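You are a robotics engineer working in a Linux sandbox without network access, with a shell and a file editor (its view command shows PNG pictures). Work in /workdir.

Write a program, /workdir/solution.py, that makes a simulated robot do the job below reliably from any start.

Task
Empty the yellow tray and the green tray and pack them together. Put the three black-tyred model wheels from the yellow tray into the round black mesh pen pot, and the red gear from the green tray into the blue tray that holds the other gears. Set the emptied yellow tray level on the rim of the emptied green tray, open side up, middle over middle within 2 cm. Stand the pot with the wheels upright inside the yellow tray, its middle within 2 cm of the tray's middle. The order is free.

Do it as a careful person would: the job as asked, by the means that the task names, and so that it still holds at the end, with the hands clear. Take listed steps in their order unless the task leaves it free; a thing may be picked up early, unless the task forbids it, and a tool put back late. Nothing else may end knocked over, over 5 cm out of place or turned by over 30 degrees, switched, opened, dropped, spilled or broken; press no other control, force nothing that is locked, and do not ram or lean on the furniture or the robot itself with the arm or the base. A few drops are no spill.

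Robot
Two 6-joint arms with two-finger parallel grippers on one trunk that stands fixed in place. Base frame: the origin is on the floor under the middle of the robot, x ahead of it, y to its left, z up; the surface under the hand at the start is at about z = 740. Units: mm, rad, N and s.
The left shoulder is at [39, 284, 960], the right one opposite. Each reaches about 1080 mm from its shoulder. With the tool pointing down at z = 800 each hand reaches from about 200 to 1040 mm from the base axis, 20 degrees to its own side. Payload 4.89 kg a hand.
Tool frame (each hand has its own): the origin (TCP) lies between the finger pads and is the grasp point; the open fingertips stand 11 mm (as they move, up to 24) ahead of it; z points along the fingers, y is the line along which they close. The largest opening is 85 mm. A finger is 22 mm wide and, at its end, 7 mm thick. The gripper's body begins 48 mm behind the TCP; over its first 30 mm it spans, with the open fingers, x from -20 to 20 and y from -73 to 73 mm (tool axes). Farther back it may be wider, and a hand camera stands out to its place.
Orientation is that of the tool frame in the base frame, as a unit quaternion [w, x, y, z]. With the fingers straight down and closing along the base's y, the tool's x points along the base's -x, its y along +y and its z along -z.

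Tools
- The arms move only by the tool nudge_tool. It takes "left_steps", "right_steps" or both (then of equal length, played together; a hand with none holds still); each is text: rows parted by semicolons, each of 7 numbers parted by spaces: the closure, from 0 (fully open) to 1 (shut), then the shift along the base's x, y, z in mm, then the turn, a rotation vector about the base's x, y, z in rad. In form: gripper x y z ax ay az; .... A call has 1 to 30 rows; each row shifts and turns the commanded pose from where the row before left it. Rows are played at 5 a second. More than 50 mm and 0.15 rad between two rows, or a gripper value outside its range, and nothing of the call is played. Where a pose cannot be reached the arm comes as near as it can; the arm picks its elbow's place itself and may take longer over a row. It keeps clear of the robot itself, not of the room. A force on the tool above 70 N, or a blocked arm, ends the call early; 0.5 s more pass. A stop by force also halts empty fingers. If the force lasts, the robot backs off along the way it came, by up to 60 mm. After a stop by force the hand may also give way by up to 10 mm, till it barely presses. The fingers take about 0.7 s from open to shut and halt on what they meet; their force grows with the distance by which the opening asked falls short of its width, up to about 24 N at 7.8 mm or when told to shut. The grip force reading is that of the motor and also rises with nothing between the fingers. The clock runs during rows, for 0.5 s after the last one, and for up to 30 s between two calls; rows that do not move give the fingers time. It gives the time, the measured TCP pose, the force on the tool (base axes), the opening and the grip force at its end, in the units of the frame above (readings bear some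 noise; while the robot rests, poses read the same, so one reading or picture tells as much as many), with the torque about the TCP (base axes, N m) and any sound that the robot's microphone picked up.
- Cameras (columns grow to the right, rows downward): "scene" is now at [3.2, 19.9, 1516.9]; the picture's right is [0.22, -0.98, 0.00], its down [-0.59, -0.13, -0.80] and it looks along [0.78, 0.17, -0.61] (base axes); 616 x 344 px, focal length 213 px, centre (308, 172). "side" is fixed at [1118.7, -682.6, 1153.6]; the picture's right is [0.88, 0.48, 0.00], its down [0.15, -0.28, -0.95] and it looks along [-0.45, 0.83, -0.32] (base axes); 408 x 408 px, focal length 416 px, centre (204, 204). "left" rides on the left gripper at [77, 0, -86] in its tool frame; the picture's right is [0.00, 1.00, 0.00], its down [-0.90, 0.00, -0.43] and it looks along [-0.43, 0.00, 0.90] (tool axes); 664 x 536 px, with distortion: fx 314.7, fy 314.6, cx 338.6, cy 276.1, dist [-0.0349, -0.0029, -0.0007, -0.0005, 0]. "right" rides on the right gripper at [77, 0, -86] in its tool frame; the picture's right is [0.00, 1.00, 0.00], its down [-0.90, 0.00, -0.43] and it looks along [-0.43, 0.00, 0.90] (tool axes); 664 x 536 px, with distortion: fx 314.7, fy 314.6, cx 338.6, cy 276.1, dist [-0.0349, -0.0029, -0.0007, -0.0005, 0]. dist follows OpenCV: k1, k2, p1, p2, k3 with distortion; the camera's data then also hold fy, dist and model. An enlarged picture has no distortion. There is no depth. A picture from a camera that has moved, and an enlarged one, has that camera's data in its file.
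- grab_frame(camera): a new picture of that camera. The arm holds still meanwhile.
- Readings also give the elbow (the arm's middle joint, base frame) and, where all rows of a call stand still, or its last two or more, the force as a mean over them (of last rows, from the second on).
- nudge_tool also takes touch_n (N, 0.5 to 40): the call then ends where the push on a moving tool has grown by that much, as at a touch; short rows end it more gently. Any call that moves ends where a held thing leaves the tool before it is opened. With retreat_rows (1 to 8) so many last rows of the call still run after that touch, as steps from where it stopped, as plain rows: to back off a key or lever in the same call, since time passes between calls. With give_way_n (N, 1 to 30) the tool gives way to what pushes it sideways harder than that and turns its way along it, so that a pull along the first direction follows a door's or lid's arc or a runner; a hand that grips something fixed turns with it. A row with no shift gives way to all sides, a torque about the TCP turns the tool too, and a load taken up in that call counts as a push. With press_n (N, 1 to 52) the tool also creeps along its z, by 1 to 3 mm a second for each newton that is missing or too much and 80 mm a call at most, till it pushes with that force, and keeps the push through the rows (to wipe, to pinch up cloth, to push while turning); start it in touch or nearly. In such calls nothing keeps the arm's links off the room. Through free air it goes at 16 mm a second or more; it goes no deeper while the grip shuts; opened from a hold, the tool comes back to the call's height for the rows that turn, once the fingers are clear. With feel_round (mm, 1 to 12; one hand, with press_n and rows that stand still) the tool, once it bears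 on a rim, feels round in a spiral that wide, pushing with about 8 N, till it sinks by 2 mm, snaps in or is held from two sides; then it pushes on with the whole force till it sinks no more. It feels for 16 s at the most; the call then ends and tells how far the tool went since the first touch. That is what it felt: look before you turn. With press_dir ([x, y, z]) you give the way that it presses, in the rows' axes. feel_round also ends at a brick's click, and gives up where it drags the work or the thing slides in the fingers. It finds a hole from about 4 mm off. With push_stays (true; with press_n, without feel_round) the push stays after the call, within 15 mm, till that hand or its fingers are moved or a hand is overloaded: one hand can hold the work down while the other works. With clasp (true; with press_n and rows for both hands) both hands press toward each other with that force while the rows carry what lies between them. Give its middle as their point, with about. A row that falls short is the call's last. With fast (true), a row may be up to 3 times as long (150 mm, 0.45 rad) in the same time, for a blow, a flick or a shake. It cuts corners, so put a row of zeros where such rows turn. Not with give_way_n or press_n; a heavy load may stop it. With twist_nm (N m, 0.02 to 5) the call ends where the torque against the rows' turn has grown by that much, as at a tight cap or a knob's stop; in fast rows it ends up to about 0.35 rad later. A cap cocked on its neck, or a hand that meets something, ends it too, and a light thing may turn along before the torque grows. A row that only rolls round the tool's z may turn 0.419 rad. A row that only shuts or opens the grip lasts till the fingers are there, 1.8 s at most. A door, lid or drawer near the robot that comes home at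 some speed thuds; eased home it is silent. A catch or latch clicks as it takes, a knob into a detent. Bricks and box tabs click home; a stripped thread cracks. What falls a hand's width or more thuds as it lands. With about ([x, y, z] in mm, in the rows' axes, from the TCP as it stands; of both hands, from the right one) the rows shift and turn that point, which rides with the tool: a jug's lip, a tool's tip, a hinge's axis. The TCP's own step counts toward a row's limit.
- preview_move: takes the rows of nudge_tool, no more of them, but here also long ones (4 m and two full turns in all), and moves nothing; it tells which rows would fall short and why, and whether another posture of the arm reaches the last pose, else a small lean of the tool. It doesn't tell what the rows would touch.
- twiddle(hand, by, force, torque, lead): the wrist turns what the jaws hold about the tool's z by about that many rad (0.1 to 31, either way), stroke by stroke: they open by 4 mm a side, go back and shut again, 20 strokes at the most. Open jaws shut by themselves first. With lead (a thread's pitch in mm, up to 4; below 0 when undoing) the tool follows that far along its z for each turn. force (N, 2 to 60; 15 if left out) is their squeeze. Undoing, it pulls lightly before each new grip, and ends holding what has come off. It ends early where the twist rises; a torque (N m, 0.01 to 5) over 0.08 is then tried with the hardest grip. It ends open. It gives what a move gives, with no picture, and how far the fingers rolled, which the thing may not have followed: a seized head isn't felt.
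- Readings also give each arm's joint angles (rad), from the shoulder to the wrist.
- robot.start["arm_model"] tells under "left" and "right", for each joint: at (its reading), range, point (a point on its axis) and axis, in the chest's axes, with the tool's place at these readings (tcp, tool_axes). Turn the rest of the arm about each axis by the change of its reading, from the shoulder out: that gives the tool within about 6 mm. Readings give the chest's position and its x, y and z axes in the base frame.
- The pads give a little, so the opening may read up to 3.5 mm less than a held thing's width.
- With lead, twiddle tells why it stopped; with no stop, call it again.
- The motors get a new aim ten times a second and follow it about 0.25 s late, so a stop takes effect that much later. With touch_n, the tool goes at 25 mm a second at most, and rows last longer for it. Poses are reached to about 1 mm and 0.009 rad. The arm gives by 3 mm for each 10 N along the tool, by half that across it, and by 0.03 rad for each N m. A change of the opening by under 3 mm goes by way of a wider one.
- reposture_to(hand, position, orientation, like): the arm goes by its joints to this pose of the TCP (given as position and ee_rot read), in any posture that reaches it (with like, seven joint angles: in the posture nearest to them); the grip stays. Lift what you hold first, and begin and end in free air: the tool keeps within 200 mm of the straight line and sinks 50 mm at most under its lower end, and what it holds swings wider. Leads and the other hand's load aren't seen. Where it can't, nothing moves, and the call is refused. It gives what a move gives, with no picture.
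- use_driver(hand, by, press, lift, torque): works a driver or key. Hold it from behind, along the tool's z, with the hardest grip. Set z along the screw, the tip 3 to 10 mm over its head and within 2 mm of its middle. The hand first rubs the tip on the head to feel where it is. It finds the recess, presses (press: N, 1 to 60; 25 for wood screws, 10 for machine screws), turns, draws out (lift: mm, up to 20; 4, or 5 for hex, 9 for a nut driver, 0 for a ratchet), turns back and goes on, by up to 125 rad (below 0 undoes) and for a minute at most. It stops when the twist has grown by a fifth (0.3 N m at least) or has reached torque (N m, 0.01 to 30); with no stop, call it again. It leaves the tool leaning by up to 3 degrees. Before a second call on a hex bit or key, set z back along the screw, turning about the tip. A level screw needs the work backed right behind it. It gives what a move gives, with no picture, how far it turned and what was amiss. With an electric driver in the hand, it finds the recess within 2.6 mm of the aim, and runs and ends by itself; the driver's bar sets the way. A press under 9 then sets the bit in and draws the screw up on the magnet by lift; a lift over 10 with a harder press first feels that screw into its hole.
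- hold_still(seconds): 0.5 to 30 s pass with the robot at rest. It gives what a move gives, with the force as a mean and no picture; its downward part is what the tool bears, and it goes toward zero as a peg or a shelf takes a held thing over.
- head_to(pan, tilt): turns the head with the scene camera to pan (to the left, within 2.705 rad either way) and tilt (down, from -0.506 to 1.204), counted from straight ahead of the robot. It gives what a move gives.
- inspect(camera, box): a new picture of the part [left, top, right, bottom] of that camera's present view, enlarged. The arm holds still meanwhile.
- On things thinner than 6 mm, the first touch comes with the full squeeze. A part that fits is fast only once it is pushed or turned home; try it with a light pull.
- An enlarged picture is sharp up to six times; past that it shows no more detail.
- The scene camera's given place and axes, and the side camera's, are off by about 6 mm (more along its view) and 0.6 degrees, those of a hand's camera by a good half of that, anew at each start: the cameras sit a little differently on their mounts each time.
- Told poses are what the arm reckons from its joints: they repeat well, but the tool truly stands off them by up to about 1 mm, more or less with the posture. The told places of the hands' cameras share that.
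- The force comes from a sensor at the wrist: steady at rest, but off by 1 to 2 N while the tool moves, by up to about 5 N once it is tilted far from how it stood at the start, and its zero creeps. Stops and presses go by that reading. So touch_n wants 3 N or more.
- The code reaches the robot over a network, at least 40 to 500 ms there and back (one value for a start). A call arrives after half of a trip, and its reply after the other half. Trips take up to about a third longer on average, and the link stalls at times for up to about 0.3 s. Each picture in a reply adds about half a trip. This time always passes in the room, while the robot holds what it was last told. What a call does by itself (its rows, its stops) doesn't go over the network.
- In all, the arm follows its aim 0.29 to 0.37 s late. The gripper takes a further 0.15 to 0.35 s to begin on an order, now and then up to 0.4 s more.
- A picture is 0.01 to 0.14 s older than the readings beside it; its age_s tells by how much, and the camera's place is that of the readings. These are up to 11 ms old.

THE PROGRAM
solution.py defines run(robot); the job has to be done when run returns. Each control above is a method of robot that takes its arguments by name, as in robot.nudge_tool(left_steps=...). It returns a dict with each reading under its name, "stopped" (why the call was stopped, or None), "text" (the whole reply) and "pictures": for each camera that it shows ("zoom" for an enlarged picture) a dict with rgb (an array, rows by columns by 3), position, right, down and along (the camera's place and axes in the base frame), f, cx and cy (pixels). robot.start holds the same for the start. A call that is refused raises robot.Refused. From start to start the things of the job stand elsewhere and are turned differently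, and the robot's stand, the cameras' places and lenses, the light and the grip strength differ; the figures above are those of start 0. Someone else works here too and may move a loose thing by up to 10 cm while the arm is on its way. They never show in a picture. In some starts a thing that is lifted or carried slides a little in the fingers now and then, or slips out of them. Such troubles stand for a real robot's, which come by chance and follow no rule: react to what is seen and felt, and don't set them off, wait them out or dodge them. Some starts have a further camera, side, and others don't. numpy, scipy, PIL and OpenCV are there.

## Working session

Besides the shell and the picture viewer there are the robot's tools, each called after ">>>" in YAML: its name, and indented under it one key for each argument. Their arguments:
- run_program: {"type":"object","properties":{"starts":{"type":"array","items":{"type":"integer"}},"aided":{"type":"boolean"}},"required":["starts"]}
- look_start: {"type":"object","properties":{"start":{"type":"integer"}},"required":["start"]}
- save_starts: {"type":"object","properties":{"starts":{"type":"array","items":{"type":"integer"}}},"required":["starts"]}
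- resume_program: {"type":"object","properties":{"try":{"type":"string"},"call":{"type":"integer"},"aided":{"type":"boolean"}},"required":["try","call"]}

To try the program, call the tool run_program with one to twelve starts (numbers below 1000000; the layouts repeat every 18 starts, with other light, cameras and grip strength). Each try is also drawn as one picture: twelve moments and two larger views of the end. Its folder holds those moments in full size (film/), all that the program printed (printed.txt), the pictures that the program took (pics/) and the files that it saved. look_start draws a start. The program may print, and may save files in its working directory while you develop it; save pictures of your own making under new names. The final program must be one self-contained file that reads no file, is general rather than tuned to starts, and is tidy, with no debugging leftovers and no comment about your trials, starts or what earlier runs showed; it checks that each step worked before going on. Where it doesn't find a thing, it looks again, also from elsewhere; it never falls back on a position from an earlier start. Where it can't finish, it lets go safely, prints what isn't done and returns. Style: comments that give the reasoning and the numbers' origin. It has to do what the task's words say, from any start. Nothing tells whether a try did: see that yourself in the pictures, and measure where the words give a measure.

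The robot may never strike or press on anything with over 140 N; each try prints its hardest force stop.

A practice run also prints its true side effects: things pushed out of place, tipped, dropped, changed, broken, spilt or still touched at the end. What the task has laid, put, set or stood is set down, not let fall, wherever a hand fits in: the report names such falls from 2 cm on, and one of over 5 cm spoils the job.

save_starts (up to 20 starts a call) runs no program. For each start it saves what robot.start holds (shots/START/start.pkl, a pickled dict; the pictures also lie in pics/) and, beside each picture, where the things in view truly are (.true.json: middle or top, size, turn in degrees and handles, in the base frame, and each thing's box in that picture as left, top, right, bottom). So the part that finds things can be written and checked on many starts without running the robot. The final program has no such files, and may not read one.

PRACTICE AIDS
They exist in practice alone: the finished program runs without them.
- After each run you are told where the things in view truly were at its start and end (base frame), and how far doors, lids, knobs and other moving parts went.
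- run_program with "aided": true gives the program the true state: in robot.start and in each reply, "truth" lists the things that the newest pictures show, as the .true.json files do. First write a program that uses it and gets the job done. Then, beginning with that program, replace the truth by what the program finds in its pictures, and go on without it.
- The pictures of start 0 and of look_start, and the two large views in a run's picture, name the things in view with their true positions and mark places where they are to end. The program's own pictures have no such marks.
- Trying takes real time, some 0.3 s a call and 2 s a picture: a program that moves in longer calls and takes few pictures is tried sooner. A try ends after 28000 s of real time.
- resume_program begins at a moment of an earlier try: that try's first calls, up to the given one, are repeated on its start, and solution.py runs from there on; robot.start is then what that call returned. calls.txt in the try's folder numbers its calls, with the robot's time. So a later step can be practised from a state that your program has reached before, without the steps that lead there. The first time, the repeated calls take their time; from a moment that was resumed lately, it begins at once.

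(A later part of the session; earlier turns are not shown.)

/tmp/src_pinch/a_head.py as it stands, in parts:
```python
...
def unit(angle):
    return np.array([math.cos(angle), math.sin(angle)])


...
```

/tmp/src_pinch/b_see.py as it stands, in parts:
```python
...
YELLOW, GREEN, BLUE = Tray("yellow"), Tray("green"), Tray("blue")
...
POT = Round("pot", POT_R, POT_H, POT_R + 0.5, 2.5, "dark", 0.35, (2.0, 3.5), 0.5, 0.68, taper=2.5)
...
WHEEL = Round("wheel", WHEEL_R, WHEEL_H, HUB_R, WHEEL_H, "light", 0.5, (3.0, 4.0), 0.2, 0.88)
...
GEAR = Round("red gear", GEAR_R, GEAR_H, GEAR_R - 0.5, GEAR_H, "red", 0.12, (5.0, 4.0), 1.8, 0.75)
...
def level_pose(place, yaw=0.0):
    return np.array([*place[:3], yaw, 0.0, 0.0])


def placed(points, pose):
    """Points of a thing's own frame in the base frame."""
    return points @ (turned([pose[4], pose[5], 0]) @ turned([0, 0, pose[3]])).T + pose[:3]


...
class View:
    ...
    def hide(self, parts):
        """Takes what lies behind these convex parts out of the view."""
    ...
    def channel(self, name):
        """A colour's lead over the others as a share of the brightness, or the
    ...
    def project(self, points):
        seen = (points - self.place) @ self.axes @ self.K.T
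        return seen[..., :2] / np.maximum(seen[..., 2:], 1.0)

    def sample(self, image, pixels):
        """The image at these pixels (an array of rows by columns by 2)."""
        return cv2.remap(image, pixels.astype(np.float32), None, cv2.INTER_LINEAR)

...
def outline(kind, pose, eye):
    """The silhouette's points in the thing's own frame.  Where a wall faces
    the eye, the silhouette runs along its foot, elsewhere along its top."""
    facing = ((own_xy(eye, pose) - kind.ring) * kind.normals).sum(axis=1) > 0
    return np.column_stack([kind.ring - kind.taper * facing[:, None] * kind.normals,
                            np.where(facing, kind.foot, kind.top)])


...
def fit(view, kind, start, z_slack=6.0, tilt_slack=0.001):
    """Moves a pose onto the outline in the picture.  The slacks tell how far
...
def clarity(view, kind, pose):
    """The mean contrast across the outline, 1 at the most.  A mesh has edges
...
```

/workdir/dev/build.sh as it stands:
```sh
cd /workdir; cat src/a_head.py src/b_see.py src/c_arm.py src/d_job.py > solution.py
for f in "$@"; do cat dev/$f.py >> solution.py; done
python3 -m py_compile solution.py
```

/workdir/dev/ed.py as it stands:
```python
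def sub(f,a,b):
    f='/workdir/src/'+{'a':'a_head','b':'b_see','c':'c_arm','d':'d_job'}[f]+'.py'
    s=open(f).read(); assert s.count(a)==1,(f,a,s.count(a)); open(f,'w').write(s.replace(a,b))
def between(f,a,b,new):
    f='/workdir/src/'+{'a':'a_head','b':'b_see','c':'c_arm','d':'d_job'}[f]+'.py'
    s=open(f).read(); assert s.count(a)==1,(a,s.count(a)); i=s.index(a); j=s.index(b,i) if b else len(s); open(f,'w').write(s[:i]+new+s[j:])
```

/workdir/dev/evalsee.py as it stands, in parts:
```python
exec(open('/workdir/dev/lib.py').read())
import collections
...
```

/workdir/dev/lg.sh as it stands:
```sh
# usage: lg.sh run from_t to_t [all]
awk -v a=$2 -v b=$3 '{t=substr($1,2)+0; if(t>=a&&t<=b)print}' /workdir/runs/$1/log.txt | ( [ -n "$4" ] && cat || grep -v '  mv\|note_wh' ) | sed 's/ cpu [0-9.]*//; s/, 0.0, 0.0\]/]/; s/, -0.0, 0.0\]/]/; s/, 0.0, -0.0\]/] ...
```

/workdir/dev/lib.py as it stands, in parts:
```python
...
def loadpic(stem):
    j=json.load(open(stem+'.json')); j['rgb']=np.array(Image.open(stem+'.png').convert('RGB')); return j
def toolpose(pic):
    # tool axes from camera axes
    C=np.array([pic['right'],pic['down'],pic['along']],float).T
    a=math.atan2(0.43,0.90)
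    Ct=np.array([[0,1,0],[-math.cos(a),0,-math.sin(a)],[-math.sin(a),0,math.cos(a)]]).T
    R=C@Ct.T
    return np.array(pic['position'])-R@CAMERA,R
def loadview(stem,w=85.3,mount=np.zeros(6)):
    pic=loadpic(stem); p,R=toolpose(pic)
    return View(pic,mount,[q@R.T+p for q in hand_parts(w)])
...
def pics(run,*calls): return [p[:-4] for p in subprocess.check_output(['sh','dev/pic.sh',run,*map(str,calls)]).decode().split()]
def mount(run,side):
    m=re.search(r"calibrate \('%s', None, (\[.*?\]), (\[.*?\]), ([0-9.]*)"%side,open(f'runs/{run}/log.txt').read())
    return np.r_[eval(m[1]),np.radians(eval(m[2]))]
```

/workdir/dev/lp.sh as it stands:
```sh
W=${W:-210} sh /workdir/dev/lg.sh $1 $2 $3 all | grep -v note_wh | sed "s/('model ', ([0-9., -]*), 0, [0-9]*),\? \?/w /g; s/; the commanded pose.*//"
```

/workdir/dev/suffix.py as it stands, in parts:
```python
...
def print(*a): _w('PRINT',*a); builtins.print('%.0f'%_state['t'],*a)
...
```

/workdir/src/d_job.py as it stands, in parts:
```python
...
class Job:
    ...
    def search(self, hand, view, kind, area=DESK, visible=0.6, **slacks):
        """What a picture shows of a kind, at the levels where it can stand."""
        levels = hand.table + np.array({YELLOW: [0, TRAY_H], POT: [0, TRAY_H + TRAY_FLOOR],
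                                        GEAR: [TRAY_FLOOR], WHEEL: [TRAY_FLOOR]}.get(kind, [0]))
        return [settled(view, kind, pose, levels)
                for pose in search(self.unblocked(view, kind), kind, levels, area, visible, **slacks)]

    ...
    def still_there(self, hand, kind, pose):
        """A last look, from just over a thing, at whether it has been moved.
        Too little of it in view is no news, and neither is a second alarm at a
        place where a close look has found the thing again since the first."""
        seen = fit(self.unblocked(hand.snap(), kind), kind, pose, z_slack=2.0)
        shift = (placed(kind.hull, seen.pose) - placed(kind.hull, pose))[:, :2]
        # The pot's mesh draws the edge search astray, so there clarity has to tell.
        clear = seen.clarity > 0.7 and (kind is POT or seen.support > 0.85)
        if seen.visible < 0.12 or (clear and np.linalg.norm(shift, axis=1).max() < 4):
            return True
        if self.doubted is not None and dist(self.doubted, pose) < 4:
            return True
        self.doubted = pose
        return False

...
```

```bash
cd /workdir && W=300 sh dev/lp.sh 016_start1 222 240; cat > /tmp/e.py <<'EOF'
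exec(open('dev/ed.py').read())
sub('d','np.linalg.norm(shift, axis=1).max() < 4)','np.linalg.norm(shift, axis=1).max() < 6)')
EOF
python3 /tmp/e.py; sh dev/build.sh suffix
```

```text
[224 #105]   mv left 16 touch [678.4, 40.3, 777.2] F [0.2, 0.6, 1.4] w 24.0 
[225 #106]   mv left 1  [678.4, 40.3, 777.2] F [0.3, 0.2, 1.1] w 2.8 
[225 #106]   TRUE [('wheels', (742.0, 42.0, 760.0), -90.0, 0)]
[229 #107]   mv left 14  [742.0, 299.5, 846.7] F [0.9, -0.1, -0.6] w 2.8 
[229 #107]   TRUE [('wheels', (802.0, 317.0, 829.0), -75.0, 0)]
[229 #108]   still? green tray [3.29, -0.02, -0.0, 0.04] 0.92 0.31 clar 1.0
[232 #109]   mv left 9  [868.2, 304.9, 947.4] F [0.3, -0.1, -0.4] w 2.8 
[232 #109]   TRUE [('wheels', (930.0, 318.0, 930.0), -79.0, 0)]
[232 #110] close_look ('left', 'green tray', [740.89, 299.8, 739.58, 1.58])
[234 #111]   mv left 9  [742.0, 298.6, 847.6] F [1.1, 0.0, 0.3] w 2.8 
[234 #111]   TRUE [('wheels', (803.0, 316.0, 830.0), -75.0, 0)]
[234 #112]   still? green tray [1.45, -1.88, -0.0, 0.0] 0.97 0.32 clar 0.99
[236 #113]   mv left 6  [678.9, 282.7, 846.9] F [0.4, 0.4, -0.3] w 2.8 
[236 #113]   TRUE [('wheels', (739.0, 301.0, 830.0), -74.0, 0)]
[240 #114]   mv left 13 touch [679.6, 281.5, 817.1] F [0.4, 0.3, 2.2] w 2.8 stopped in row 12 (left hand): TOUCH
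[240 #114]   TRUE [('wheels', (740.0, 300.0, 800.0), -74.0, 0)]
```

>>> run_program:
  starts: [100,101,102,103,104,105,106,107]
  aided: true

```text
start 100: the program ran to its end; ended at 322 s after 144 calls; force stops 0; side effects: none; picture: runs/017_start100/film.png
truly, at the start (base frame, mm): model wheel middle [766.0, 100.0, 755.0], turned -52.0 degrees; pen pot middle [710.0, -213.0, 789.0], turned -157.0 degrees; model wheel middle [714.0, 40.0, 755.0], turned -58.0 degrees; model wheel middle [766.0, -20.0, 755.0], turned -62.0 degrees; thirty-six-tooth gear middle [740.0, 300.0, 747.0], turned -90.0 degrees; gears tray top [966.0, 86.0, 743.0], turned 9.0 degrees; wheels tray middle [740.0, 40.0, 760.0], turned -90.0 degrees; spare gears tray middle [740.0, 300.0, 760.0], turned -90.0 degrees; wheels tray top [740.0, 40.0, 743.0], turned -90.0 degrees
truly, at the end (base frame, mm): model wheel middle [739.0, 304.0, 821.0], turned -49.0 degrees; pen pot middle [742.0, 301.0, 833.0], turned -156.0 degrees; model wheel middle [743.0, 302.0, 799.0], turned -62.0 degrees; model wheel middle [743.0, 301.0, 843.0], turned -61.0 degrees; thirty-six-tooth gear middle [1009.0, 101.0, 750.0], turned -103.0 degrees; gears tray top [966.0, 86.0, 743.0], turned 9.0 degrees; wheels tray middle [742.0, 300.0, 800.0], turned -75.0 degrees; spare gears tray middle [740.0, 300.0, 760.0], turned -90.0 degrees; wheels tray top [742.0, 300.0, 783.0], turned -75.0 degrees
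truly, parts that move: generator crank turns from 0 (shut) to 360 (open) degrees: -0 at the start, -0 to -0 on the way, -0 at the end; generator pinion turns from 0 (shut) to 360 (open) degrees: 0 at the start, 0 to 0 on the way, 0 at the end; top drawer slides from 0 (shut) to 380 (open) mm: 0 at the start, 0 to 0 on the way, 0 at the end; kitchen scale tare button slides from 0 (shut) to 2 (open) mm: -0 at the start, -0 to -0 on the way, -0 at the end; charger lid turns from 0 (shut) to 110 (open) degrees: -0 at the start, -0 to -0 on the way, -0 at the end; main mouse second button slides from 0 (shut) to 1 (open) mm: -0 at the start, -0 to -0 on the way, -0 at the end; main mouse main button slides from 0 (shut) to 1 (open) mm: -0 at the start, -0 to -0 on the way, -0 at the end
322 Done.

start 101: the program ran to its end; ended at 326 s after 150 calls; force stops 0; side effects: none; picture: runs/017_start101/film.png
truly, at the start (base frame, mm): model wheel middle [766.0, 50.0, 755.0], turned -52.0 degrees; pen pot middle [884.0, -80.0, 789.0], turned 2.0 degrees; model wheel middle [714.0, -10.0, 755.0], turned -58.0 degrees; model wheel middle [766.0, -70.0, 755.0], turned -62.0 degrees; thirty-six-tooth gear middle [740.0, 250.0, 747.0], turned -90.0 degrees; gears tray top [928.0, 136.0, 743.0], turned 8.0 degrees; wheels tray middle [740.0, -10.0, 760.0], turned -90.0 degrees; spare gears tray middle [740.0, 250.0, 760.0], turned -90.0 degrees; wheels tray top [740.0, -10.0, 743.0], turned -90.0 degrees; eject button middle [891.0, 571.0, 1014.0], slid to -0.0 (shut 0.0, open 2.0)
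truly, at the end (base frame, mm): model wheel middle [740.0, 250.0, 843.0], turned -50.0 degrees; pen pot middle [741.0, 250.0, 833.0], turned 1.0 degrees; model wheel middle [742.0, 250.0, 799.0], turned -62.0 degrees; model wheel middle [734.0, 247.0, 821.0], turned -62.0 degrees; thirty-six-tooth gear middle [978.0, 159.0, 747.0], turned -72.0 degrees; gears tray top [928.0, 136.0, 743.0], turned 8.0 degrees; wheels tray middle [740.0, 250.0, 800.0], turned -75.0 degrees; spare gears tray middle [740.0, 250.0, 760.0], turned -90.0 degrees; wheels tray top [740.0, 250.0, 783.0], turned -75.0 degrees
truly, parts that move: eject button slides from 0 (shut) to 2 (open) mm: -0 at the start, -0 to -0 on the way, -0 at the end; charger lid turns from 0 (shut) to 110 (open) degrees: -0 at the start, -0 to -0 on the way, -0 at the end
326 Done.

start 102: the program ran to its end; ended at 307 s after 147 calls; force stops 0; side effects: none; picture: runs/017_start102/film.png
truly, at the start (base frame, mm): model wheel middle [766.0, 100.0, 755.0], turned -52.0 degrees; pen pot middle [691.0, -308.0, 789.0], turned -124.0 degrees; model wheel middle [714.0, 40.0, 755.0], turned -58.0 degrees; model wheel middle [766.0, -20.0, 755.0], turned -62.0 degrees; thirty-six-tooth gear middle [740.0, 300.0, 747.0], turned -90.0 degrees; gears tray top [932.0, 115.0, 743.0], turned 22.0 degrees; wheels tray middle [740.0, 40.0, 760.0], turned -90.0 degrees; spare gears tray middle [740.0, 300.0, 760.0], turned -90.0 degrees; wheels tray top [740.0, 40.0, 743.0], turned -90.0 degrees; twenty-tooth gear middle [866.0, 120.0, 747.0], turned 1.0 degrees; nine-hole beam middle [910.0, -210.0, 745.0], turned -28.0 degrees
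truly, at the end (base frame, mm): model wheel middle [744.0, 298.0, 821.0], turned -50.0 degrees; pen pot middle [743.0, 299.0, 833.0], turned -124.0 degrees; model wheel middle [743.0, 300.0, 799.0], turned -63.0 degrees; model wheel middle [743.0, 299.0, 843.0], turned -61.0 degrees; thirty-six-tooth gear middle [970.0, 149.0, 747.0], turned -124.0 degrees; gears tray top [932.0, 115.0, 743.0], turned 22.0 degrees; wheels tray middle [742.0, 299.0, 800.0], turned -75.0 degrees; spare gears tray middle [740.0, 300.0, 760.0], turned -90.0 degrees; wheels tray top [742.0, 299.0, 783.0], turned -75.0 degrees
truly, parts that move: generator crank turns from 0 (shut) to 360 (open) degrees: -0 at the start, -0 to -0 on the way, -0 at the end; generator pinion turns from 0 (shut) to 360 (open) degrees: 0 at the start, 0 to 0 on the way, 0 at the end; top drawer slides from 0 (shut) to 380 (open) mm: 0 at the start, 0 to 0 on the way, 0 at the end; kitchen scale tare button slides from 0 (shut) to 2 (open) mm: -0 at the start, -0 to -0 on the way, -0 at the end; charger lid turns from 0 (shut) to 110 (open) degrees: -0 at the start, -0 to -0 on the way, -0 at the end; main mouse second button slides from 0 (shut) to 1 (open) mm: -0 at the start, -0 to -0 on the way, -0 at the end; middle drawer slides from 0 (shut) to 380 (open) mm: 0 at the start, 0 to 0 on the way, 0 at the end
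307 Done.

start 103: the program ran to its end; ended at 309 s after 144 calls; force stops 0; side effects: none; picture: runs/017_start103/film.png
truly, at the start (base frame, mm): model wheel middle [766.0, 100.0, 755.0], turned -52.0 degrees; pen pot middle [770.0, -331.0, 789.0], turned 130.0 degrees; model wheel middle [714.0, 40.0, 755.0], turned -58.0 degrees; model wheel middle [766.0, -20.0, 755.0], turned -62.0 degrees; thirty-six-tooth gear middle [740.0, 300.0, 747.0], turned -90.0 degrees; gears tray top [947.0, 102.0, 743.0], turned -40.0 degrees; wheels tray middle [740.0, 40.0, 760.0], turned -90.0 degrees; spare gears tray middle [740.0, 300.0, 760.0], turned -90.0 degrees; wheels tray top [740.0, 40.0, 743.0], turned -90.0 degrees
truly, at the end (base frame, mm): model wheel middle [751.0, 299.0, 821.0], turned -27.0 degrees; pen pot middle [744.0, 301.0, 833.0], turned 154.0 degrees; model wheel middle [744.0, 302.0, 799.0], turned -38.0 degrees; model wheel middle [745.0, 300.0, 843.0], turned -38.0 degrees; thirty-six-tooth gear middle [1005.0, 78.0, 747.0], turned -101.0 degrees; gears tray top [947.0, 102.0, 743.0], turned -40.0 degrees; wheels tray middle [741.0, 301.0, 800.0], turned -75.0 degrees; spare gears tray middle [740.0, 300.0, 760.0], turned -90.0 degrees; wheels tray top [741.0, 301.0, 783.0], turned -75.0 degrees
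truly, parts that move: generator crank turns from 0 (shut) to 360 (open) degrees: -0 at the start, -0 to -0 on the way, -0 at the end; generator pinion turns from 0 (shut) to 360 (open) degrees: 0 at the start, 0 to 0 on the way, 0 at the end; kitchen scale tare button slides from 0 (shut) to 2 (open) mm: -0 at the start, -0 to -0 on the way, -0 at the end; top drawer slides from 0 (shut) to 380 (open) mm: 0 at the start, 0 to 0 on the way, 0 at the end; charger lid turns from 0 (shut) to 110 (open) degrees: -0 at the start, -0 to -0 on the way, -0 at the end; main mouse second button slides from 0 (shut) to 1 (open) mm: -0 at the start, -0 to -0 on the way, -0 at the end; main mouse wheel turns from 0 (shut) to 360 (open) degrees: -0 at the start, -0 to -0 on the way, -0 at the end; main mouse main button slides from 0 (shut) to 1 (open) mm: -0 at the start, -0 to -0 on the way, -0 at the end
309 Done.

start 104: the program ran to its end; ended at 347 s after 154 calls; force stops 0; side effects: none; picture: runs/017_start104/film.png
truly, at the start (base frame, mm): model wheel middle [716.0, 100.0, 755.0], turned -52.0 degrees; pen pot middle [651.0, -333.0, 789.0], turned 113.0 degrees; model wheel middle [664.0, 40.0, 755.0], turned -58.0 degrees; model wheel middle [716.0, -20.0, 755.0], turned -62.0 degrees; thirty-six-tooth gear middle [690.0, 300.0, 747.0], turned -90.0 degrees; gears tray top [938.0, 48.0, 743.0], turned 79.0 degrees; wheels tray middle [690.0, 40.0, 760.0], turned -90.0 degrees; spare gears tray middle [690.0, 300.0, 760.0], turned -90.0 degrees; wheels tray top [690.0, 40.0, 743.0], turned -90.0 degrees; nine-hole beam middle [860.0, -210.0, 745.0], turned -28.0 degrees
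truly, at the end (base frame, mm): model wheel middle [693.0, 292.0, 843.0], turned -51.0 degrees; pen pot middle [691.0, 299.0, 833.0], turned 112.0 degrees; model wheel middle [691.0, 297.0, 799.0], turned -64.0 degrees; model wheel middle [691.0, 298.0, 821.0], turned -63.0 degrees; thirty-six-tooth gear middle [933.0, 84.0, 751.0], turned -76.0 degrees; gears tray top [938.0, 48.0, 743.0], turned 79.0 degrees; wheels tray middle [691.0, 299.0, 800.0], turned -105.0 degrees; spare gears tray middle [690.0, 300.0, 760.0], turned -90.0 degrees; wheels tray top [691.0, 299.0, 783.0], turned -105.0 degrees
truly, parts that move: generator crank turns from 0 (shut) to 360 (open) degrees: -0 at the start, -0 to -0 on the way, -0 at the end; generator pinion turns from 0 (shut) to 360 (open) degrees: 0 at the start, 0 to 0 on the way, 0 at the end; top drawer slides from 0 (shut) to 380 (open) mm: 0 at the start, 0 to 0 on the way, 0 at the end; kitchen scale tare button slides from 0 (shut) to 2 (open) mm: -0 at the start, -0 to -0 on the way, -0 at the end; middle drawer slides from 0 (shut) to 380 (open) mm: 0 at the start, 0 to 0 on the way, 0 at the end; charger lid turns from 0 (shut) to 110 (open) degrees: -0 at the start, -0 to -0 on the way, -0 at the end; disc tray slides from 0 (shut) to 140 (open) mm: 0 at the start, 0 to 0 on the way, 0 at the end; tower power button slides from 0 (shut) to 2 (open) mm: -0 at the start, -0 to -0 on the way, -0 at the end
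218 Looking again: the red gear has slipped out of the fingers.
347 Done.

start 105: the program ran to its end; ended at 360 s after 146 calls; force stops 0; side effects: none; picture: runs/017_start105/film.png
truly, at the start (base frame, mm): model wheel middle [816.0, 50.0, 755.0], turned -52.0 degrees; pen pot middle [865.0, -437.0, 789.0], turned 13.0 degrees; model wheel middle [764.0, -10.0, 755.0], turned -58.0 degrees; model wheel middle [816.0, -70.0, 755.0], turned -62.0 degrees; thirty-six-tooth gear middle [790.0, 250.0, 747.0], turned -90.0 degrees; gears tray top [990.0, -6.0, 743.0], turned 102.0 degrees; wheels tray middle [790.0, -10.0, 760.0], turned -90.0 degrees; spare gears tray middle [790.0, 250.0, 760.0], turned -90.0 degrees; wheels tray top [790.0, -10.0, 743.0], turned -90.0 degrees
truly, at the end (base frame, mm): model wheel middle [799.0, 248.0, 843.0], turned -21.0 degrees; pen pot middle [795.0, 250.0, 833.0], turned 42.0 degrees; model wheel middle [795.0, 250.0, 799.0], turned -34.0 degrees; model wheel middle [795.0, 251.0, 821.0], turned -33.0 degrees; thirty-six-tooth gear middle [968.0, 34.0, 747.0], turned -83.0 degrees; gears tray top [990.0, -6.0, 743.0], turned 102.0 degrees; wheels tray middle [794.0, 250.0, 800.0], turned -75.0 degrees; spare gears tray middle [790.0, 250.0, 760.0], turned -90.0 degrees; wheels tray top [794.0, 250.0, 783.0], turned -75.0 degrees
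truly, parts that move: generator crank turns from 0 (shut) to 360 (open) degrees: -0 at the start, -0 to -0 on the way, -0 at the end; generator pinion turns from 0 (shut) to 360 (open) degrees: 0 at the start, 0 to 0 on the way, 0 at the end; kitchen scale tare button slides from 0 (shut) to 2 (open) mm: -0 at the start, -0 to -0 on the way, -0 at the end; top drawer slides from 0 (shut) to 380 (open) mm: 0 at the start, 0 to 0 on the way, 0 at the end; charger lid turns from 0 (shut) to 110 (open) degrees: -0 at the start, -0 to -0 on the way, -0 at the end; main mouse second button slides from 0 (shut) to 1 (open) mm: -0 at the start, -0 to -0 on the way, -0 at the end; main mouse wheel turns from 0 (shut) to 360 (open) degrees: -0 at the start, -0 to -0 on the way, -0 at the end
359 Done.

start 106: the program ran to its end; ended at 321 s after 151 calls; force stops 0; side effects: none; picture: runs/017_start106/film.png
truly, at the start (base frame, mm): model wheel middle [716.0, 50.0, 755.0], turned -52.0 degrees; pen pot middle [702.0, -405.0, 789.0], turned 129.0 degrees; model wheel middle [664.0, -10.0, 755.0], turned -58.0 degrees; model wheel middle [716.0, -70.0, 755.0], turned -62.0 degrees; thirty-six-tooth gear middle [690.0, 250.0, 747.0], turned -90.0 degrees; gears tray top [882.0, 65.0, 743.0], turned 172.0 degrees; wheels tray middle [690.0, -10.0, 760.0], turned -90.0 degrees; spare gears tray middle [690.0, 250.0, 760.0], turned -90.0 degrees; wheels tray top [690.0, -10.0, 743.0], turned -90.0 degrees; nine-hole beam middle [860.0, -260.0, 745.0], turned -28.0 degrees
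truly, at the end (base frame, mm): model wheel middle [692.0, 252.0, 821.0], turned -47.0 degrees; pen pot middle [693.0, 252.0, 833.0], turned 133.0 degrees; model wheel middle [693.0, 253.0, 799.0], turned -57.0 degrees; model wheel middle [692.0, 252.0, 843.0], turned -54.0 degrees; thirty-six-tooth gear middle [832.0, 56.0, 747.0], turned -100.0 degrees; gears tray top [882.0, 65.0, 743.0], turned 172.0 degrees; wheels tray middle [692.0, 250.0, 800.0], turned -75.0 degrees; spare gears tray middle [690.0, 250.0, 760.0], turned -90.0 degrees; wheels tray top [692.0, 250.0, 783.0], turned -75.0 degrees; main mouse middle [716.0, 624.0, 761.0], turned -48.0 degrees; programming lead plug middle [832.0, 669.0, 968.0], turned -90.0 degrees; hard mouse pad middle [687.0, 643.0, 741.0], turned -87.0 degrees
truly, parts that move: generator crank turns from 0 (shut) to 360 (open) degrees: -0 at the start, -0 to -0 on the way, -0 at the end; generator pinion turns from 0 (shut) to 360 (open) degrees: 0 at the start, 0 to 0 on the way, 0 at the end; top drawer slides from 0 (shut) to 380 (open) mm: 0 at the start, 0 to 0 on the way, 0 at the end; kitchen scale tare button slides from 0 (shut) to 2 (open) mm: -0 at the start, -0 to -0 on the way, -0 at the end; middle drawer slides from 0 (shut) to 380 (open) mm: 0 at the start, 0 to 0 on the way, 0 at the end; charger lid turns from 0 (shut) to 110 (open) degrees: -0 at the start, -0 to -0 on the way, -0 at the end; main mouse second button slides from 0 (shut) to 1 (open) mm: -0 at the start, -0 to -0 on the way, -0 at the end
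321 Done.

start 107: the program ran to its end; ended at 368 s after 166 calls; force stops 0; side effects: none; picture: runs/017_start107/film.png
truly, at the start (base frame, mm): model wheel middle [716.0, 100.0, 755.0], turned -52.0 degrees; pen pot middle [689.0, -329.0, 789.0], turned 63.0 degrees; model wheel middle [664.0, 40.0, 755.0], turned -58.0 degrees; model wheel middle [716.0, -20.0, 755.0], turned -62.0 degrees; thirty-six-tooth gear middle [690.0, 300.0, 747.0], turned -90.0 degrees; gears tray top [925.0, 29.0, 743.0], turned 39.0 degrees; wheels tray middle [690.0, 40.0, 760.0], turned -90.0 degrees; spare gears tray middle [690.0, 300.0, 760.0], turned -90.0 degrees; wheels tray top [690.0, 40.0, 743.0], turned -90.0 degrees; memory stick middle [834.0, 484.0, 744.0], turned -70.0 degrees; fifteen-hole beam middle [878.0, 384.0, 749.0], turned -88.0 degrees; eleven-hole beam middle [906.0, 390.0, 749.0], turned -91.0 degrees; beams tray middle [920.0, 390.0, 760.0], turned -90.0 degrees; programming lead plug middle [831.0, 719.0, 968.0], turned -90.0 degrees; disc tray middle [908.0, 682.0, 1036.0], slid to 0.0 (shut 0.0, open 140.0); thirteen-hole beam middle [934.0, 399.0, 749.0], turned -91.0 degrees
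truly, at the end (base frame, mm): model wheel middle [697.0, 296.0, 821.0], turned -30.0 degrees; pen pot middle [691.0, 300.0, 833.0], turned 71.0 degrees; model wheel middle [692.0, 299.0, 799.0], turned -53.0 degrees; model wheel middle [690.0, 304.0, 843.0], turned -46.0 degrees; thirty-six-tooth gear middle [953.0, 73.0, 747.0], turned -113.0 degrees; gears tray top [925.0, 29.0, 743.0], turned 39.0 degrees; wheels tray middle [691.0, 300.0, 800.0], turned -75.0 degrees; spare gears tray middle [690.0, 300.0, 760.0], turned -90.0 degrees; wheels tray top [691.0, 300.0, 783.0], turned -75.0 degrees
truly, parts that move: disc tray slides from 0 (shut) to 140 (open) mm: 0 at the start, 0 to 0 on the way, 0 at the end; generator crank turns from 0 (shut) to 360 (open) degrees: -0 at the start, -0 to -0 on the way, -0 at the end; generator pinion turns from 0 (shut) to 360 (open) degrees: 0 at the start, 0 to 0 on the way, 0 at the end; top drawer slides from 0 (shut) to 380 (open) mm: 0 at the start, 0 to 0 on the way, 0 at the end; kitchen scale tare button slides from 0 (shut) to 2 (open) mm: -0 at the start, -0 to -0 on the way, -0 at the end; charger lid turns from 0 (shut) to 110 (open) degrees: -0 at the start, -0 to -0 on the way, -0 at the end; main mouse second button slides from 0 (shut) to 1 (open) mm: -0 at the start, -0 to -0 on the way, -0 at the end
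297 Looking again: the pot has slipped out of the fingers.
368 Done.
```

```bash
cd /workdir; python3 dev/odd.py 017 | grep -v "w 6[78].*thud"; W=300 sh dev/lp.sh 017_start104 205 262 | cut -c1-190; echo; W=400 sh dev/lp.sh 017_start107 285 312
```

```text
== 017_start100 [322 #144] PRINT Done.
== 017_start101 [326 #150] PRINT Done.
== 017_start102 [307 #147] PRINT Done.
== 017_start103 [309 #144] PRINT Done.
   [261 #124]   still? pot [3.82, -0.29, -1.27, -0.0, 0.0, 0.0] 0.93 1.0 clar 0.94
== 017_start104 [347 #154] PRINT Done.
   [218 #97] PRINT Looking again: the red gear has slipped out of the fingers.
   [311 #136]   still? yellow tray [-0.12, 0.54, 0.07, -0.01, -0.0, 0.0] 0.8 0.67 clar 0.99
   [318 #140]   still? yellow tray [-0.15, 0.51, 0.09, -0.0, -0.0, 0.0] 0.8 0.67 clar 0.99
== 017_start105 [359 #146] PRINT Done.
   [299 #122] best_grasp None
== 017_start106 [321 #151] PRINT Done.
   [282 #132]   still? yellow tray [-1.42, 1.28, 2.44, 0.0, -0.0, 0.0] 0.84 0.71 clar 1.0
   [288 #136]   still? yellow tray [-1.33, -1.23, 2.9, 0.0, -0.0, 0.0] 0.82 0.71 clar 0.99
== 017_start107 [368 #166] PRINT Done.
   [297 #133] PRINT Looking again: the pot has slipped out of the fingers.
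[206 #92]   mv left 4 touch [689.5, 297.8, 763.2] F [0.6, -0.5, 0.2] w 58.5 stopped in row 3 (left hand): TOUCH
[207 #93]   mv left 2  [689.3, 297.9, 766.4] F [0.2, -0.3, -0.4] w 58.5 
[209 #94]   mv left 1  [689.3, 297.8, 766.5] F [-0.1, -0.2, -0.6] w 45.9 
[209 #94]   TRUE [('thirty', (690.0, 298.0, 747.0), 0, 0)]
[209 #94] gear_release [929.45, 95.36, 768.15, 0.14, 0.1]
[213 #95]   mv left 16  [928.8, 96.2, 833.8] F [-0.2, -0.3, -0.4] w 45.6 
[213 #95]   TRUE [('thirty', (932.0, 97.0, 814.0), 0, 6)]
[213 #96]   still? blue tray [-0.66, 0.54, -0.36, -0.0] 0.99 0.74 clar 1.0
[218 #97]   mv left 25 touch [929.0, 96.5, 789.7] F [0.3, -0.4, -0.5] w 5.1 stopped in row 17 (left hand): the held thing left the tool
[218 #97]   TRUE [('thirty', (933.0, 84.0, 751.0), 0, 9), ('thirty', (980.0, 100.0, 747.0), 0, 0)]
[218 #97] PRINT Looking again: the red gear has slipped out of the fingers.
[219 #98]   mv left 1  [928.9, 96.6, 789.7] F [0.6, -0.7, -0.3] w 18.9 
[220 #99]   mv left 3  [928.8, 96.2, 844.8] F [0.4, -0.9, -0.6] w 18.9 
[226 #100]   mv left 18  [918.4, 97.6, 967.7] F [0.9, -0.1, -0.6] w 85.2 
[226 #101] close_look ('left', 'blue tray', [938.99, 46.06, 739.35, 1.38])
[230 #102]   mv left 6  [909.4, 149.3, 887.7] F [1.3, -0.4, -0.2] w 85.2 
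[230 #103] close_look ('left', 'red gear', [933.63, 82.16, 743.35, -0.0])
[233 #104]   mv left 9  [666.2, 86.4, 968.1] F [1.3, -0.1, -0.3] w 85.2 
[233 #105] close_look ('left', 'yellow tray', [689.36, 37.74, 739.35, 1.57])
[236 #106]   mv left 9  [665.9, 348.2, 968.2] F [1.4, -0.3, -0.8] w 85.2 
[236 #107] close_look ('left', 'green tray', [690.01, 298.38, 739.35, 1.58])
[236 #107] best_grasp ([625.86, 37.72, 776.49, -1.57, -0.0], 24, 5.77)
[244 #108]   mv left 30  [627.7, 36.9, 849.7] F [0.3, -0.3, -0.3] w 24.0 
[245 #109]   mv left 2  [626.8, 37.3, 820.3] F [0.0, -0.6, 0.0] w 24.0 
[245 #110]   still? yellow tray [0.42, 0.73, 0.49, 0.0] 1.0 0.68 clar 0.92
[250 #111]   mv left 16 touch [626.0, 37.2, 776.6] F [0.7, -0.6, -0.3] w 24.0 
[251 #112]   mv left 1  [626.1, 37.2, 776.6] F [0.8, -0.7, 0.1] w 2.7 
[255 #113]   mv left 14  [689.3, 297.8, 846.6] F [0.2, -0.8, -1.2] w 2.7 
[255 #113]   TRUE [('wheels', (751.0, 284.0, 830.0), -104.0, 0)]
[255 #114]   still? green tray [0.31, 0.69, -0.0, -0.0] 1.0 0.34 clar 1.0
[258 #115]   mv left 6  [628.4, 313.2, 846.8] F [0.2, -0.6, -1.2] w 2.7 
[258 #115]   TRUE [('wheels', (690.0, 299.0, 830.0), -105.0, 0)]
[261 #116]   mv left 14 touch [628.8, 313.1, 820.4] F [1.1, -0.7, 0.2] w 2.7 stopped in row 12 (left hand): TOUCH
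[261 #116]   TRUE [('wheels', (691.0, 299.0, 800.0), -105.0, 0)]
[262 #117]   mv left 5 touch [628.9, 313.3, 820.6] F [0.2, -0.6, 1.2] w 2.7 stopped in row 3 (left hand): TOUCH

[289 #130]   mv left 22 touch [670.6, -311.7, 820.1] F [0.3, 0.0, 0.8] w 85.3 
[292 #131]   mv left 10 touch [689.9, -327.1, 820.3] F [0.4, 0.4, 0.8] w 85.3 
[294 #132]   mv left 1  [689.7, -327.7, 820.0] F [0.1, 0.2, 0.7] w 77.2 
[297 #133]   mv left 27  [690.1, -102.8, 931.0] F [0.4, 0.7, 0.9] w 0.0 stopped in row 14 (left hand): the held thing left the tool
[297 #133]   TRUE [w w w ('pen po', (694.0, -167.0, 789.0), 0, 0)]
[297 #133] PRINT Looking again: the pot has slipped out of the fingers.
[298 #134]   mv left 1  [689.6, -104.0, 930.5] F [0.2, -0.1, 0.7] w 14.0 
[300 #135]   mv left 3  [689.4, -104.1, 985.5] F [0.3, 0.0, 0.5] w 14.0 
[304 #136]   mv left 18  [449.5, 479.0, 1079.3] F [0.0, -0.3, -0.2] w 14.0 
[308 #137]   mv right 14  [745.6, -99.6, 1062.3] F [-0.3, 0.0, 0.9] w 85.3 
[310 #139]   mv right 6  [749.0, -168.4, 951.9] F [0.8, 0.0, 0.7] w 85.3 
[310 #140] close_look ('right', 'pot', [693.36, -167.77, 739.4, 0.0])
[310 #140] best_grasp ([672.62, -153.81, 820.34, -0.59, -0.0], 85.3, 6.0)
[310 #140] best_grasp ([669.08, -172.22, 820.39, 0.18, 0.3], 85.3, 3.6)
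```

```bash
cd /workdir && cat > dev/evalstill.py <<'EOF'
exec(open('/workdir/dev/lib.py').read())
import collections
cv2.setNumThreads(0)
K={'pot':POT,'wheel':WHEEL,'red gear':GEAR,'yellow tray':YELLOW,'green tray':GREEN,'blue tray':BLUE}
rng=np.random.default_rng(1); out=[]
for run in sys.argv[2:]:
    run=run.rstrip('/').split('/')[-1]
    last={}; w=85; true={}
    for l in open(f'/workdir/runs/{run}/log.txt'):
        m=re.match(r"\[\d+ #(\d+)\] close_look \('(\w+)', '([\w ]+)', (\[.*\])\)",l)
        if m: last[m[3]]=np.array(eval(m[4]))
        m=re.match(r"\[\d+ #(\d+)\]   mv (\w+) .* w ([0-9.]+)",l)
        if m: side,w=m[2],float(m[3])
        m=re.search(r"TRUE (\[.*\])",l)
        if m: true.update({t[0]:t for t in eval(m[1])})
        m=re.match(r"\[\d+ #(\d+)\]   still\? ([a-z ]+) .*\] (.*)",l)
        if m and m[2] in last and m[2] not in('wheel','red gear'):
            kind=K[m[2]]; p=pics(run,m[1])[0]; v=loadview(p,w,mount(run,side)); P=last[m[2]]; t,R=toolpose(loadpic(p))
            held='-'
            if kind is POT and w<60: held='wheel'; v.hide([WHEEL.hull+[P[0],P[1],t[2]-26]])
            if kind is GREEN: held='tray'; c=true['wheels']; v.hide([placed(YELLOW.hull,level_pose(np.subtract(c[1],[0,0,20]),math.radians(c[2])))])
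            if kind is YELLOW and w>70: held='pot'; v.hide([POT.hull+np.subtract(true['pen po'][1],[0,0,49])])
            if kind is BLUE: held='gear'; v.hide([GEAR.hull+t+R[:,2]*21])
            def test(Q):
                g=fit(v,kind,Q,z_slack=2); return (g.visible,g.support,g.clarity,np.linalg.norm((placed(kind.hull,g.pose)-placed(kind.hull,Q))[:,:2],axis=1).max())
            out.append((m[2]+'/'+held,0,test(P)))
            for d in (15,25,40,70,100):
                for a in np.arange(8)*math.pi/4+(P[3] if kind is not POT else 0):
                    out.append((m[2]+'/'+held,d,test(P+np.r_[d*unit(a+rng.normal()*0.08),0,rng.normal()*0.03,0,0])))
pickle.dump(out,open(sys.argv[1],'wb'))
EOF
export OMP_NUM_THREADS=1; python3 dev/evalstill.py /tmp/s1.pkl runs/017_start10[0-5] & python3 dev/evalstill.py /tmp/s2.pkl runs/017_start10[67] runs/016*; wait
cat > /tmp/t.py <<'EOF'
import pickle,numpy as np
O=pickle.load(open('/tmp/s1.pkl','rb'))+pickle.load(open('/tmp/s2.pkl','rb'))
for k in sorted({o[0] for o in O}):
    T=np.array([o[2] for o in O if o[0]==k and o[1]==0]); F=np.array([(*o[2],o[1]) for o in O if o[0]==k and o[1]>0])
    print(k,len(T),'true min vis/sup/clar',T[:,:3].min(0).round(2),'max shift',T[:,3].max().round(1),'| false n',len(F),'blind',(F[:,0]<0.12).sum())
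    for s,c in((0.85,0.7),(0.75,0.7),(0.7,0.8),(0.0,0.7),(0.0,0.8),(0,0.85),(0.7,0.85)):
        ok=lambda A:(A[:,1]>s)&(A[:,2]>c)&(A[:,3]<6)
        print('   ',s,c,'alarms',(~ok(T)).sum(),'missed',F[ok(F)&(F[:,0]>=0.12),4].astype(int).tolist()[:14])
EOF
python3 /tmp/t.py
```

```text
blue tray/gear 12 true min vis/sup/clar [0.47 0.95 0.94] max shift 3.9 | false n 480 blind 2
    0.85 0.7 alarms 0 missed [25, 15, 40, 25]
    0.75 0.7 alarms 0 missed [25, 40, 15, 40, 25, 15, 15, 25]
    0.7 0.8 alarms 0 missed [25, 15, 40, 25, 15]
    0.0 0.7 alarms 0 missed [25, 40, 15, 40, 25, 15, 15, 25]
    0.0 0.8 alarms 0 missed [25, 15, 40, 25, 15]
    0 0.85 alarms 0 missed [25, 15, 40]
    0.7 0.85 alarms 0 missed [25, 15, 40]
green tray/tray 13 true min vis/sup/clar [0.31 0.92 0.98] max shift 7.9 | false n 520 blind 63
    0.85 0.7 alarms 1 missed [25, 15, 15, 40, 15, 15, 15, 25, 15, 40, 15, 25]
    0.75 0.7 alarms 1 missed [15, 15, 25, 25, 40, 15, 25, 15, 40, 15, 15, 40, 40, 40]
    0.7 0.8 alarms 1 missed [15, 15, 25, 25, 40, 15, 25, 15, 40, 15, 15, 40, 15, 15]
    0.0 0.7 alarms 1 missed [15, 15, 25, 25, 40, 15, 25, 70, 15, 40, 15, 15, 40, 40]
    0.0 0.8 alarms 1 missed [15, 15, 25, 25, 40, 15, 25, 15, 40, 15, 15, 40, 15, 15]
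    0 0.85 alarms 1 missed [15, 25, 25, 15, 25, 15, 15, 15, 25, 15, 25, 15, 25, 40]
    0.7 0.85 alarms 1 missed [15, 25, 25, 15, 25, 15, 15, 15, 25, 15, 25, 15, 25, 40]
pot/- 15 true min vis/sup/clar [1.   0.74 0.89] max shift 4.6 | false n 600 blind 0
    0.85 0.7 alarms 1 missed []
    0.75 0.7 alarms 1 missed []
    0.7 0.8 alarms 0 missed []
    0.0 0.7 alarms 0 missed []
    0.0 0.8 alarms 0 missed []
    0 0.85 alarms 0 missed []
    0.7 0.85 alarms 0 missed []
pot/wheel 36 true min vis/sup/clar [0.5  0.66 0.81] max shift 1.4 | false n 1440 blind 10
    0.85 0.7 alarms 6 missed []
    0.75 0.7 alarms 4 missed []
    0.7 0.8 alarms 2 missed []
    0.0 0.7 alarms 0 missed [25, 25]
    0.0 0.8 alarms 0 missed []
    0 0.85 alarms 1 missed []
    0.7 0.85 alarms 3 missed []
yellow tray/- 12 true min vis/sup/clar [0.66 1.   0.88] max shift 1.4 | false n 480 blind 0
    0.85 0.7 alarms 0 missed [40, 25, 40, 25, 40, 25, 40, 25, 40, 25, 25, 25, 40]
    0.75 0.7 alarms 0 missed [40, 25, 40, 25, 40, 25, 40, 25, 40, 40, 25, 40, 25, 25]
    0.7 0.8 alarms 0 missed [25, 40, 25, 40, 25, 40, 25, 40]
    0.0 0.7 alarms 0 missed [40, 25, 40, 70, 25, 40, 25, 40, 70, 25, 40, 40, 25, 40]
    0.0 0.8 alarms 0 missed [25, 40, 25, 40, 25, 40, 25, 40]
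    0 0.85 alarms 0 missed [25, 40, 25, 40, 25, 40, 25, 40]
    0.7 0.85 alarms 0 missed [25, 40, 25, 40, 25, 40, 25, 40]
yellow tray/pot 14 true min vis/sup/clar [0.5  0.8  0.98] max shift 1.9 | false n 560 blind 1
    0.85 0.7 alarms 4 missed []
    0.75 0.7 alarms 0 missed []
    0.7 0.8 alarms 0 missed []
    0.0 0.7 alarms 0 missed [25]
    0.0 0.8 alarms 0 missed []
    0 0.85 alarms 0 missed []
    0.7 0.85 alarms 0 missed []
```

```bash
cd /workdir && cat > /tmp/e.py <<'EOF'
exec(open('dev/ed.py').read())
between('b','def clarity(view','def candidates','''def clarity(view, kind, pose):
    """The mean contrast across the outline, 1 at the most.  A mesh has edges
    everywhere, but they run both ways and so come to about 0.  It is taken
    along the thing's x and y, and the worse counts, since a tray that has slid
    lengthwise still shows its long sides."""
    points, normals = outline(kind, pose, view.place), np.pad(kind.normals, ((0, 0), (0, 1)))
    probes = np.stack([points - kind.probes[0] * normals, points + kind.probes[1] * normals])
    pixels = view.project(placed(probes, pose))
    inside, outside = view.sample(view.channel(kind.channel), pixels)
    weights = kind.normals ** 2 * (view.sample(view.free, pixels).min(axis=0) > 0.9)[:, None]
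    falls = np.clip((inside - outside) / kind.contrast, -1, 1)
    return (falls @ weights / np.maximum(weights.sum(axis=0), 1)).min()


''')
EOF
python3 /tmp/e.py; export OMP_NUM_THREADS=1; python3 dev/evalstill.py /tmp/s1.pkl runs/017_start10[0-5] & python3 dev/evalstill.py /tmp/s2.pkl runs/017_start10[67] runs/016*; wait; sed -i 's/for s,c in(.*/for s,c in((0,0.6),(0,0.7),(0,0.75),(0.6,0.7)):/' /tmp/t.py; python3 /tmp/t.py;  python3 dev/evalsee.py yp > /tmp/ev1.txt 2>&1 & python3 dev/evalsee.py wrgb > /tmp/ev2.txt 2>&1; wait; cat /tmp/ev1.txt /tmp/ev2.txt
```

```text
blue tray/gear 12 true min vis/sup/clar [0.47 0.95 0.89] max shift 3.9 | false n 480 blind 2
    0 0.6 alarms 0 missed []
    0 0.7 alarms 0 missed []
    0 0.75 alarms 0 missed []
    0.6 0.7 alarms 0 missed []
green tray/tray 13 true min vis/sup/clar [0.31 0.92 0.98] max shift 7.9 | false n 520 blind 63
    0 0.6 alarms 1 missed []
    0 0.7 alarms 1 missed []
    0 0.75 alarms 1 missed []
    0.6 0.7 alarms 1 missed []
pot/- 15 true min vis/sup/clar [1.   0.74 0.87] max shift 4.6 | false n 600 blind 0
    0 0.6 alarms 0 missed []
    0 0.7 alarms 0 missed []
    0 0.75 alarms 0 missed []
    0.6 0.7 alarms 0 missed []
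pot/wheel 36 true min vis/sup/clar [0.5  0.66 0.76] max shift 1.4 | false n 1440 blind 10
    0 0.6 alarms 0 missed [25]
    0 0.7 alarms 0 missed []
    0 0.75 alarms 0 missed []
    0.6 0.7 alarms 0 missed []
yellow tray/- 12 true min vis/sup/clar [0.66 1.   0.83] max shift 1.4 | false n 480 blind 0
    0 0.6 alarms 0 missed []
    0 0.7 alarms 0 missed []
    0 0.75 alarms 0 missed []
    0.6 0.7 alarms 0 missed []
yellow tray/pot 14 true min vis/sup/clar [0.5  0.8  0.95] max shift 1.9 | false n 560 blind 1
    0 0.6 alarms 0 missed []
    0 0.7 alarms 0 missed []
    0 0.75 alarms 0 missed []
    0.6 0.7 alarms 0 missed []
FALSE 007_start17right2 pot 0 [859.0, 237.0, 784.0, 0.0] 0.72 0.64 cl 0.58
FALSE 009left5 yellow tray 1 [649.0, 38.0, 795.0, 3.0] 0.76 0.62 cl 0.68
FALSE 009left5 pot 0 [793.0, -197.0, 740.0, 0.0] 0.93 0.78 cl 0.81
MISS 009left5 pot [802.0, -217.0, 740.0] 0.45 0.61 cl 0.16 True
MISS shots/4left0 pot [726.0, -171.0, 740.0] 0.64 0.65 cl 0.74 True
FALSE shots/1020right0 pot 1 [728.0, 50.0, 740.0, -0.0] 0.72 0.69 cl 0.75
yellow tray 118 support [0.78 0.85 0.88 0.97] dz [0. 0.] [-10.7  -9.9  -4.7   1.5   5.3] clar [0.66 0.72 0.8  0.94]
pot 60 support [0.75 0.85 0.94 1.  ] dz [0. 0.] [-2.6 -1.1  4.3  8.2  8.8] clar [0.75 0.77 0.93 0.99]
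MISS 007_start11left3 wheel [766.0, 50.0, 744.0] 0.78 1.0 cl 0.57 True
MISS 007_start11right2 blue tray [928.0, 136.0, 740.0] 0.85 0.88 cl 0.52 True
MISS 007_start15left2 green tray [790.0, 250.0, 740.0] 1.0 1.0 cl 0.54 True
MISS 007_start15left3 wheel [816.0, 50.0, 744.0] 0.82 1.0 cl 0.72 True
MISS 007_start17left3 wheel [716.0, 100.0, 744.0] 0.82 1.0 cl 0.55 True
MISS 007_start9left3 wheel [766.0, 100.0, 744.0] 0.83 1.0 cl 0.78 True
MISS shots/15left0 red gear [790.0, 250.0, 744.0] 0.68 1.0 cl 0.25 False
MISS shots/16left0 red gear [828.0, 103.0, 744.0] 0.0 1.0 cl 0.0 False
MISS shots/1020right0 green tray [740.0, 300.0, 740.0] 0.88 0.61 cl 0.84 True
MISS shots/1027left0 blue tray [969.0, 128.0, 740.0] 0.79 0.62 cl 0.63 True
wheel 318 support [0.9 1.  1.  1. ] dz [0. 0.] [-6.7 -4.6  0.5  2.5  3.6] clar [0.87 0.96 1.   1.  ]
red gear 93 support [0.88 1.   1.   1.  ] dz [0. 0.] [-5.5 -2.2  0.7  6.7  9.5] clar [0.77 0.88 1.   1.  ]
green tray 80 support [0.74 0.83 0.87 0.88] dz [-13.9   0. ] [-17.3 -13.6  -4.8   0.8   5.3] clar [0.61 0.69 0.79 0.83]
blue tray 54 support [0.75 0.84 0.95 0.99] dz [0. 0.] [-10.8  -9.4  -1.7   3.2   6.9] clar [0.61 0.68 0.78 0.97]
```

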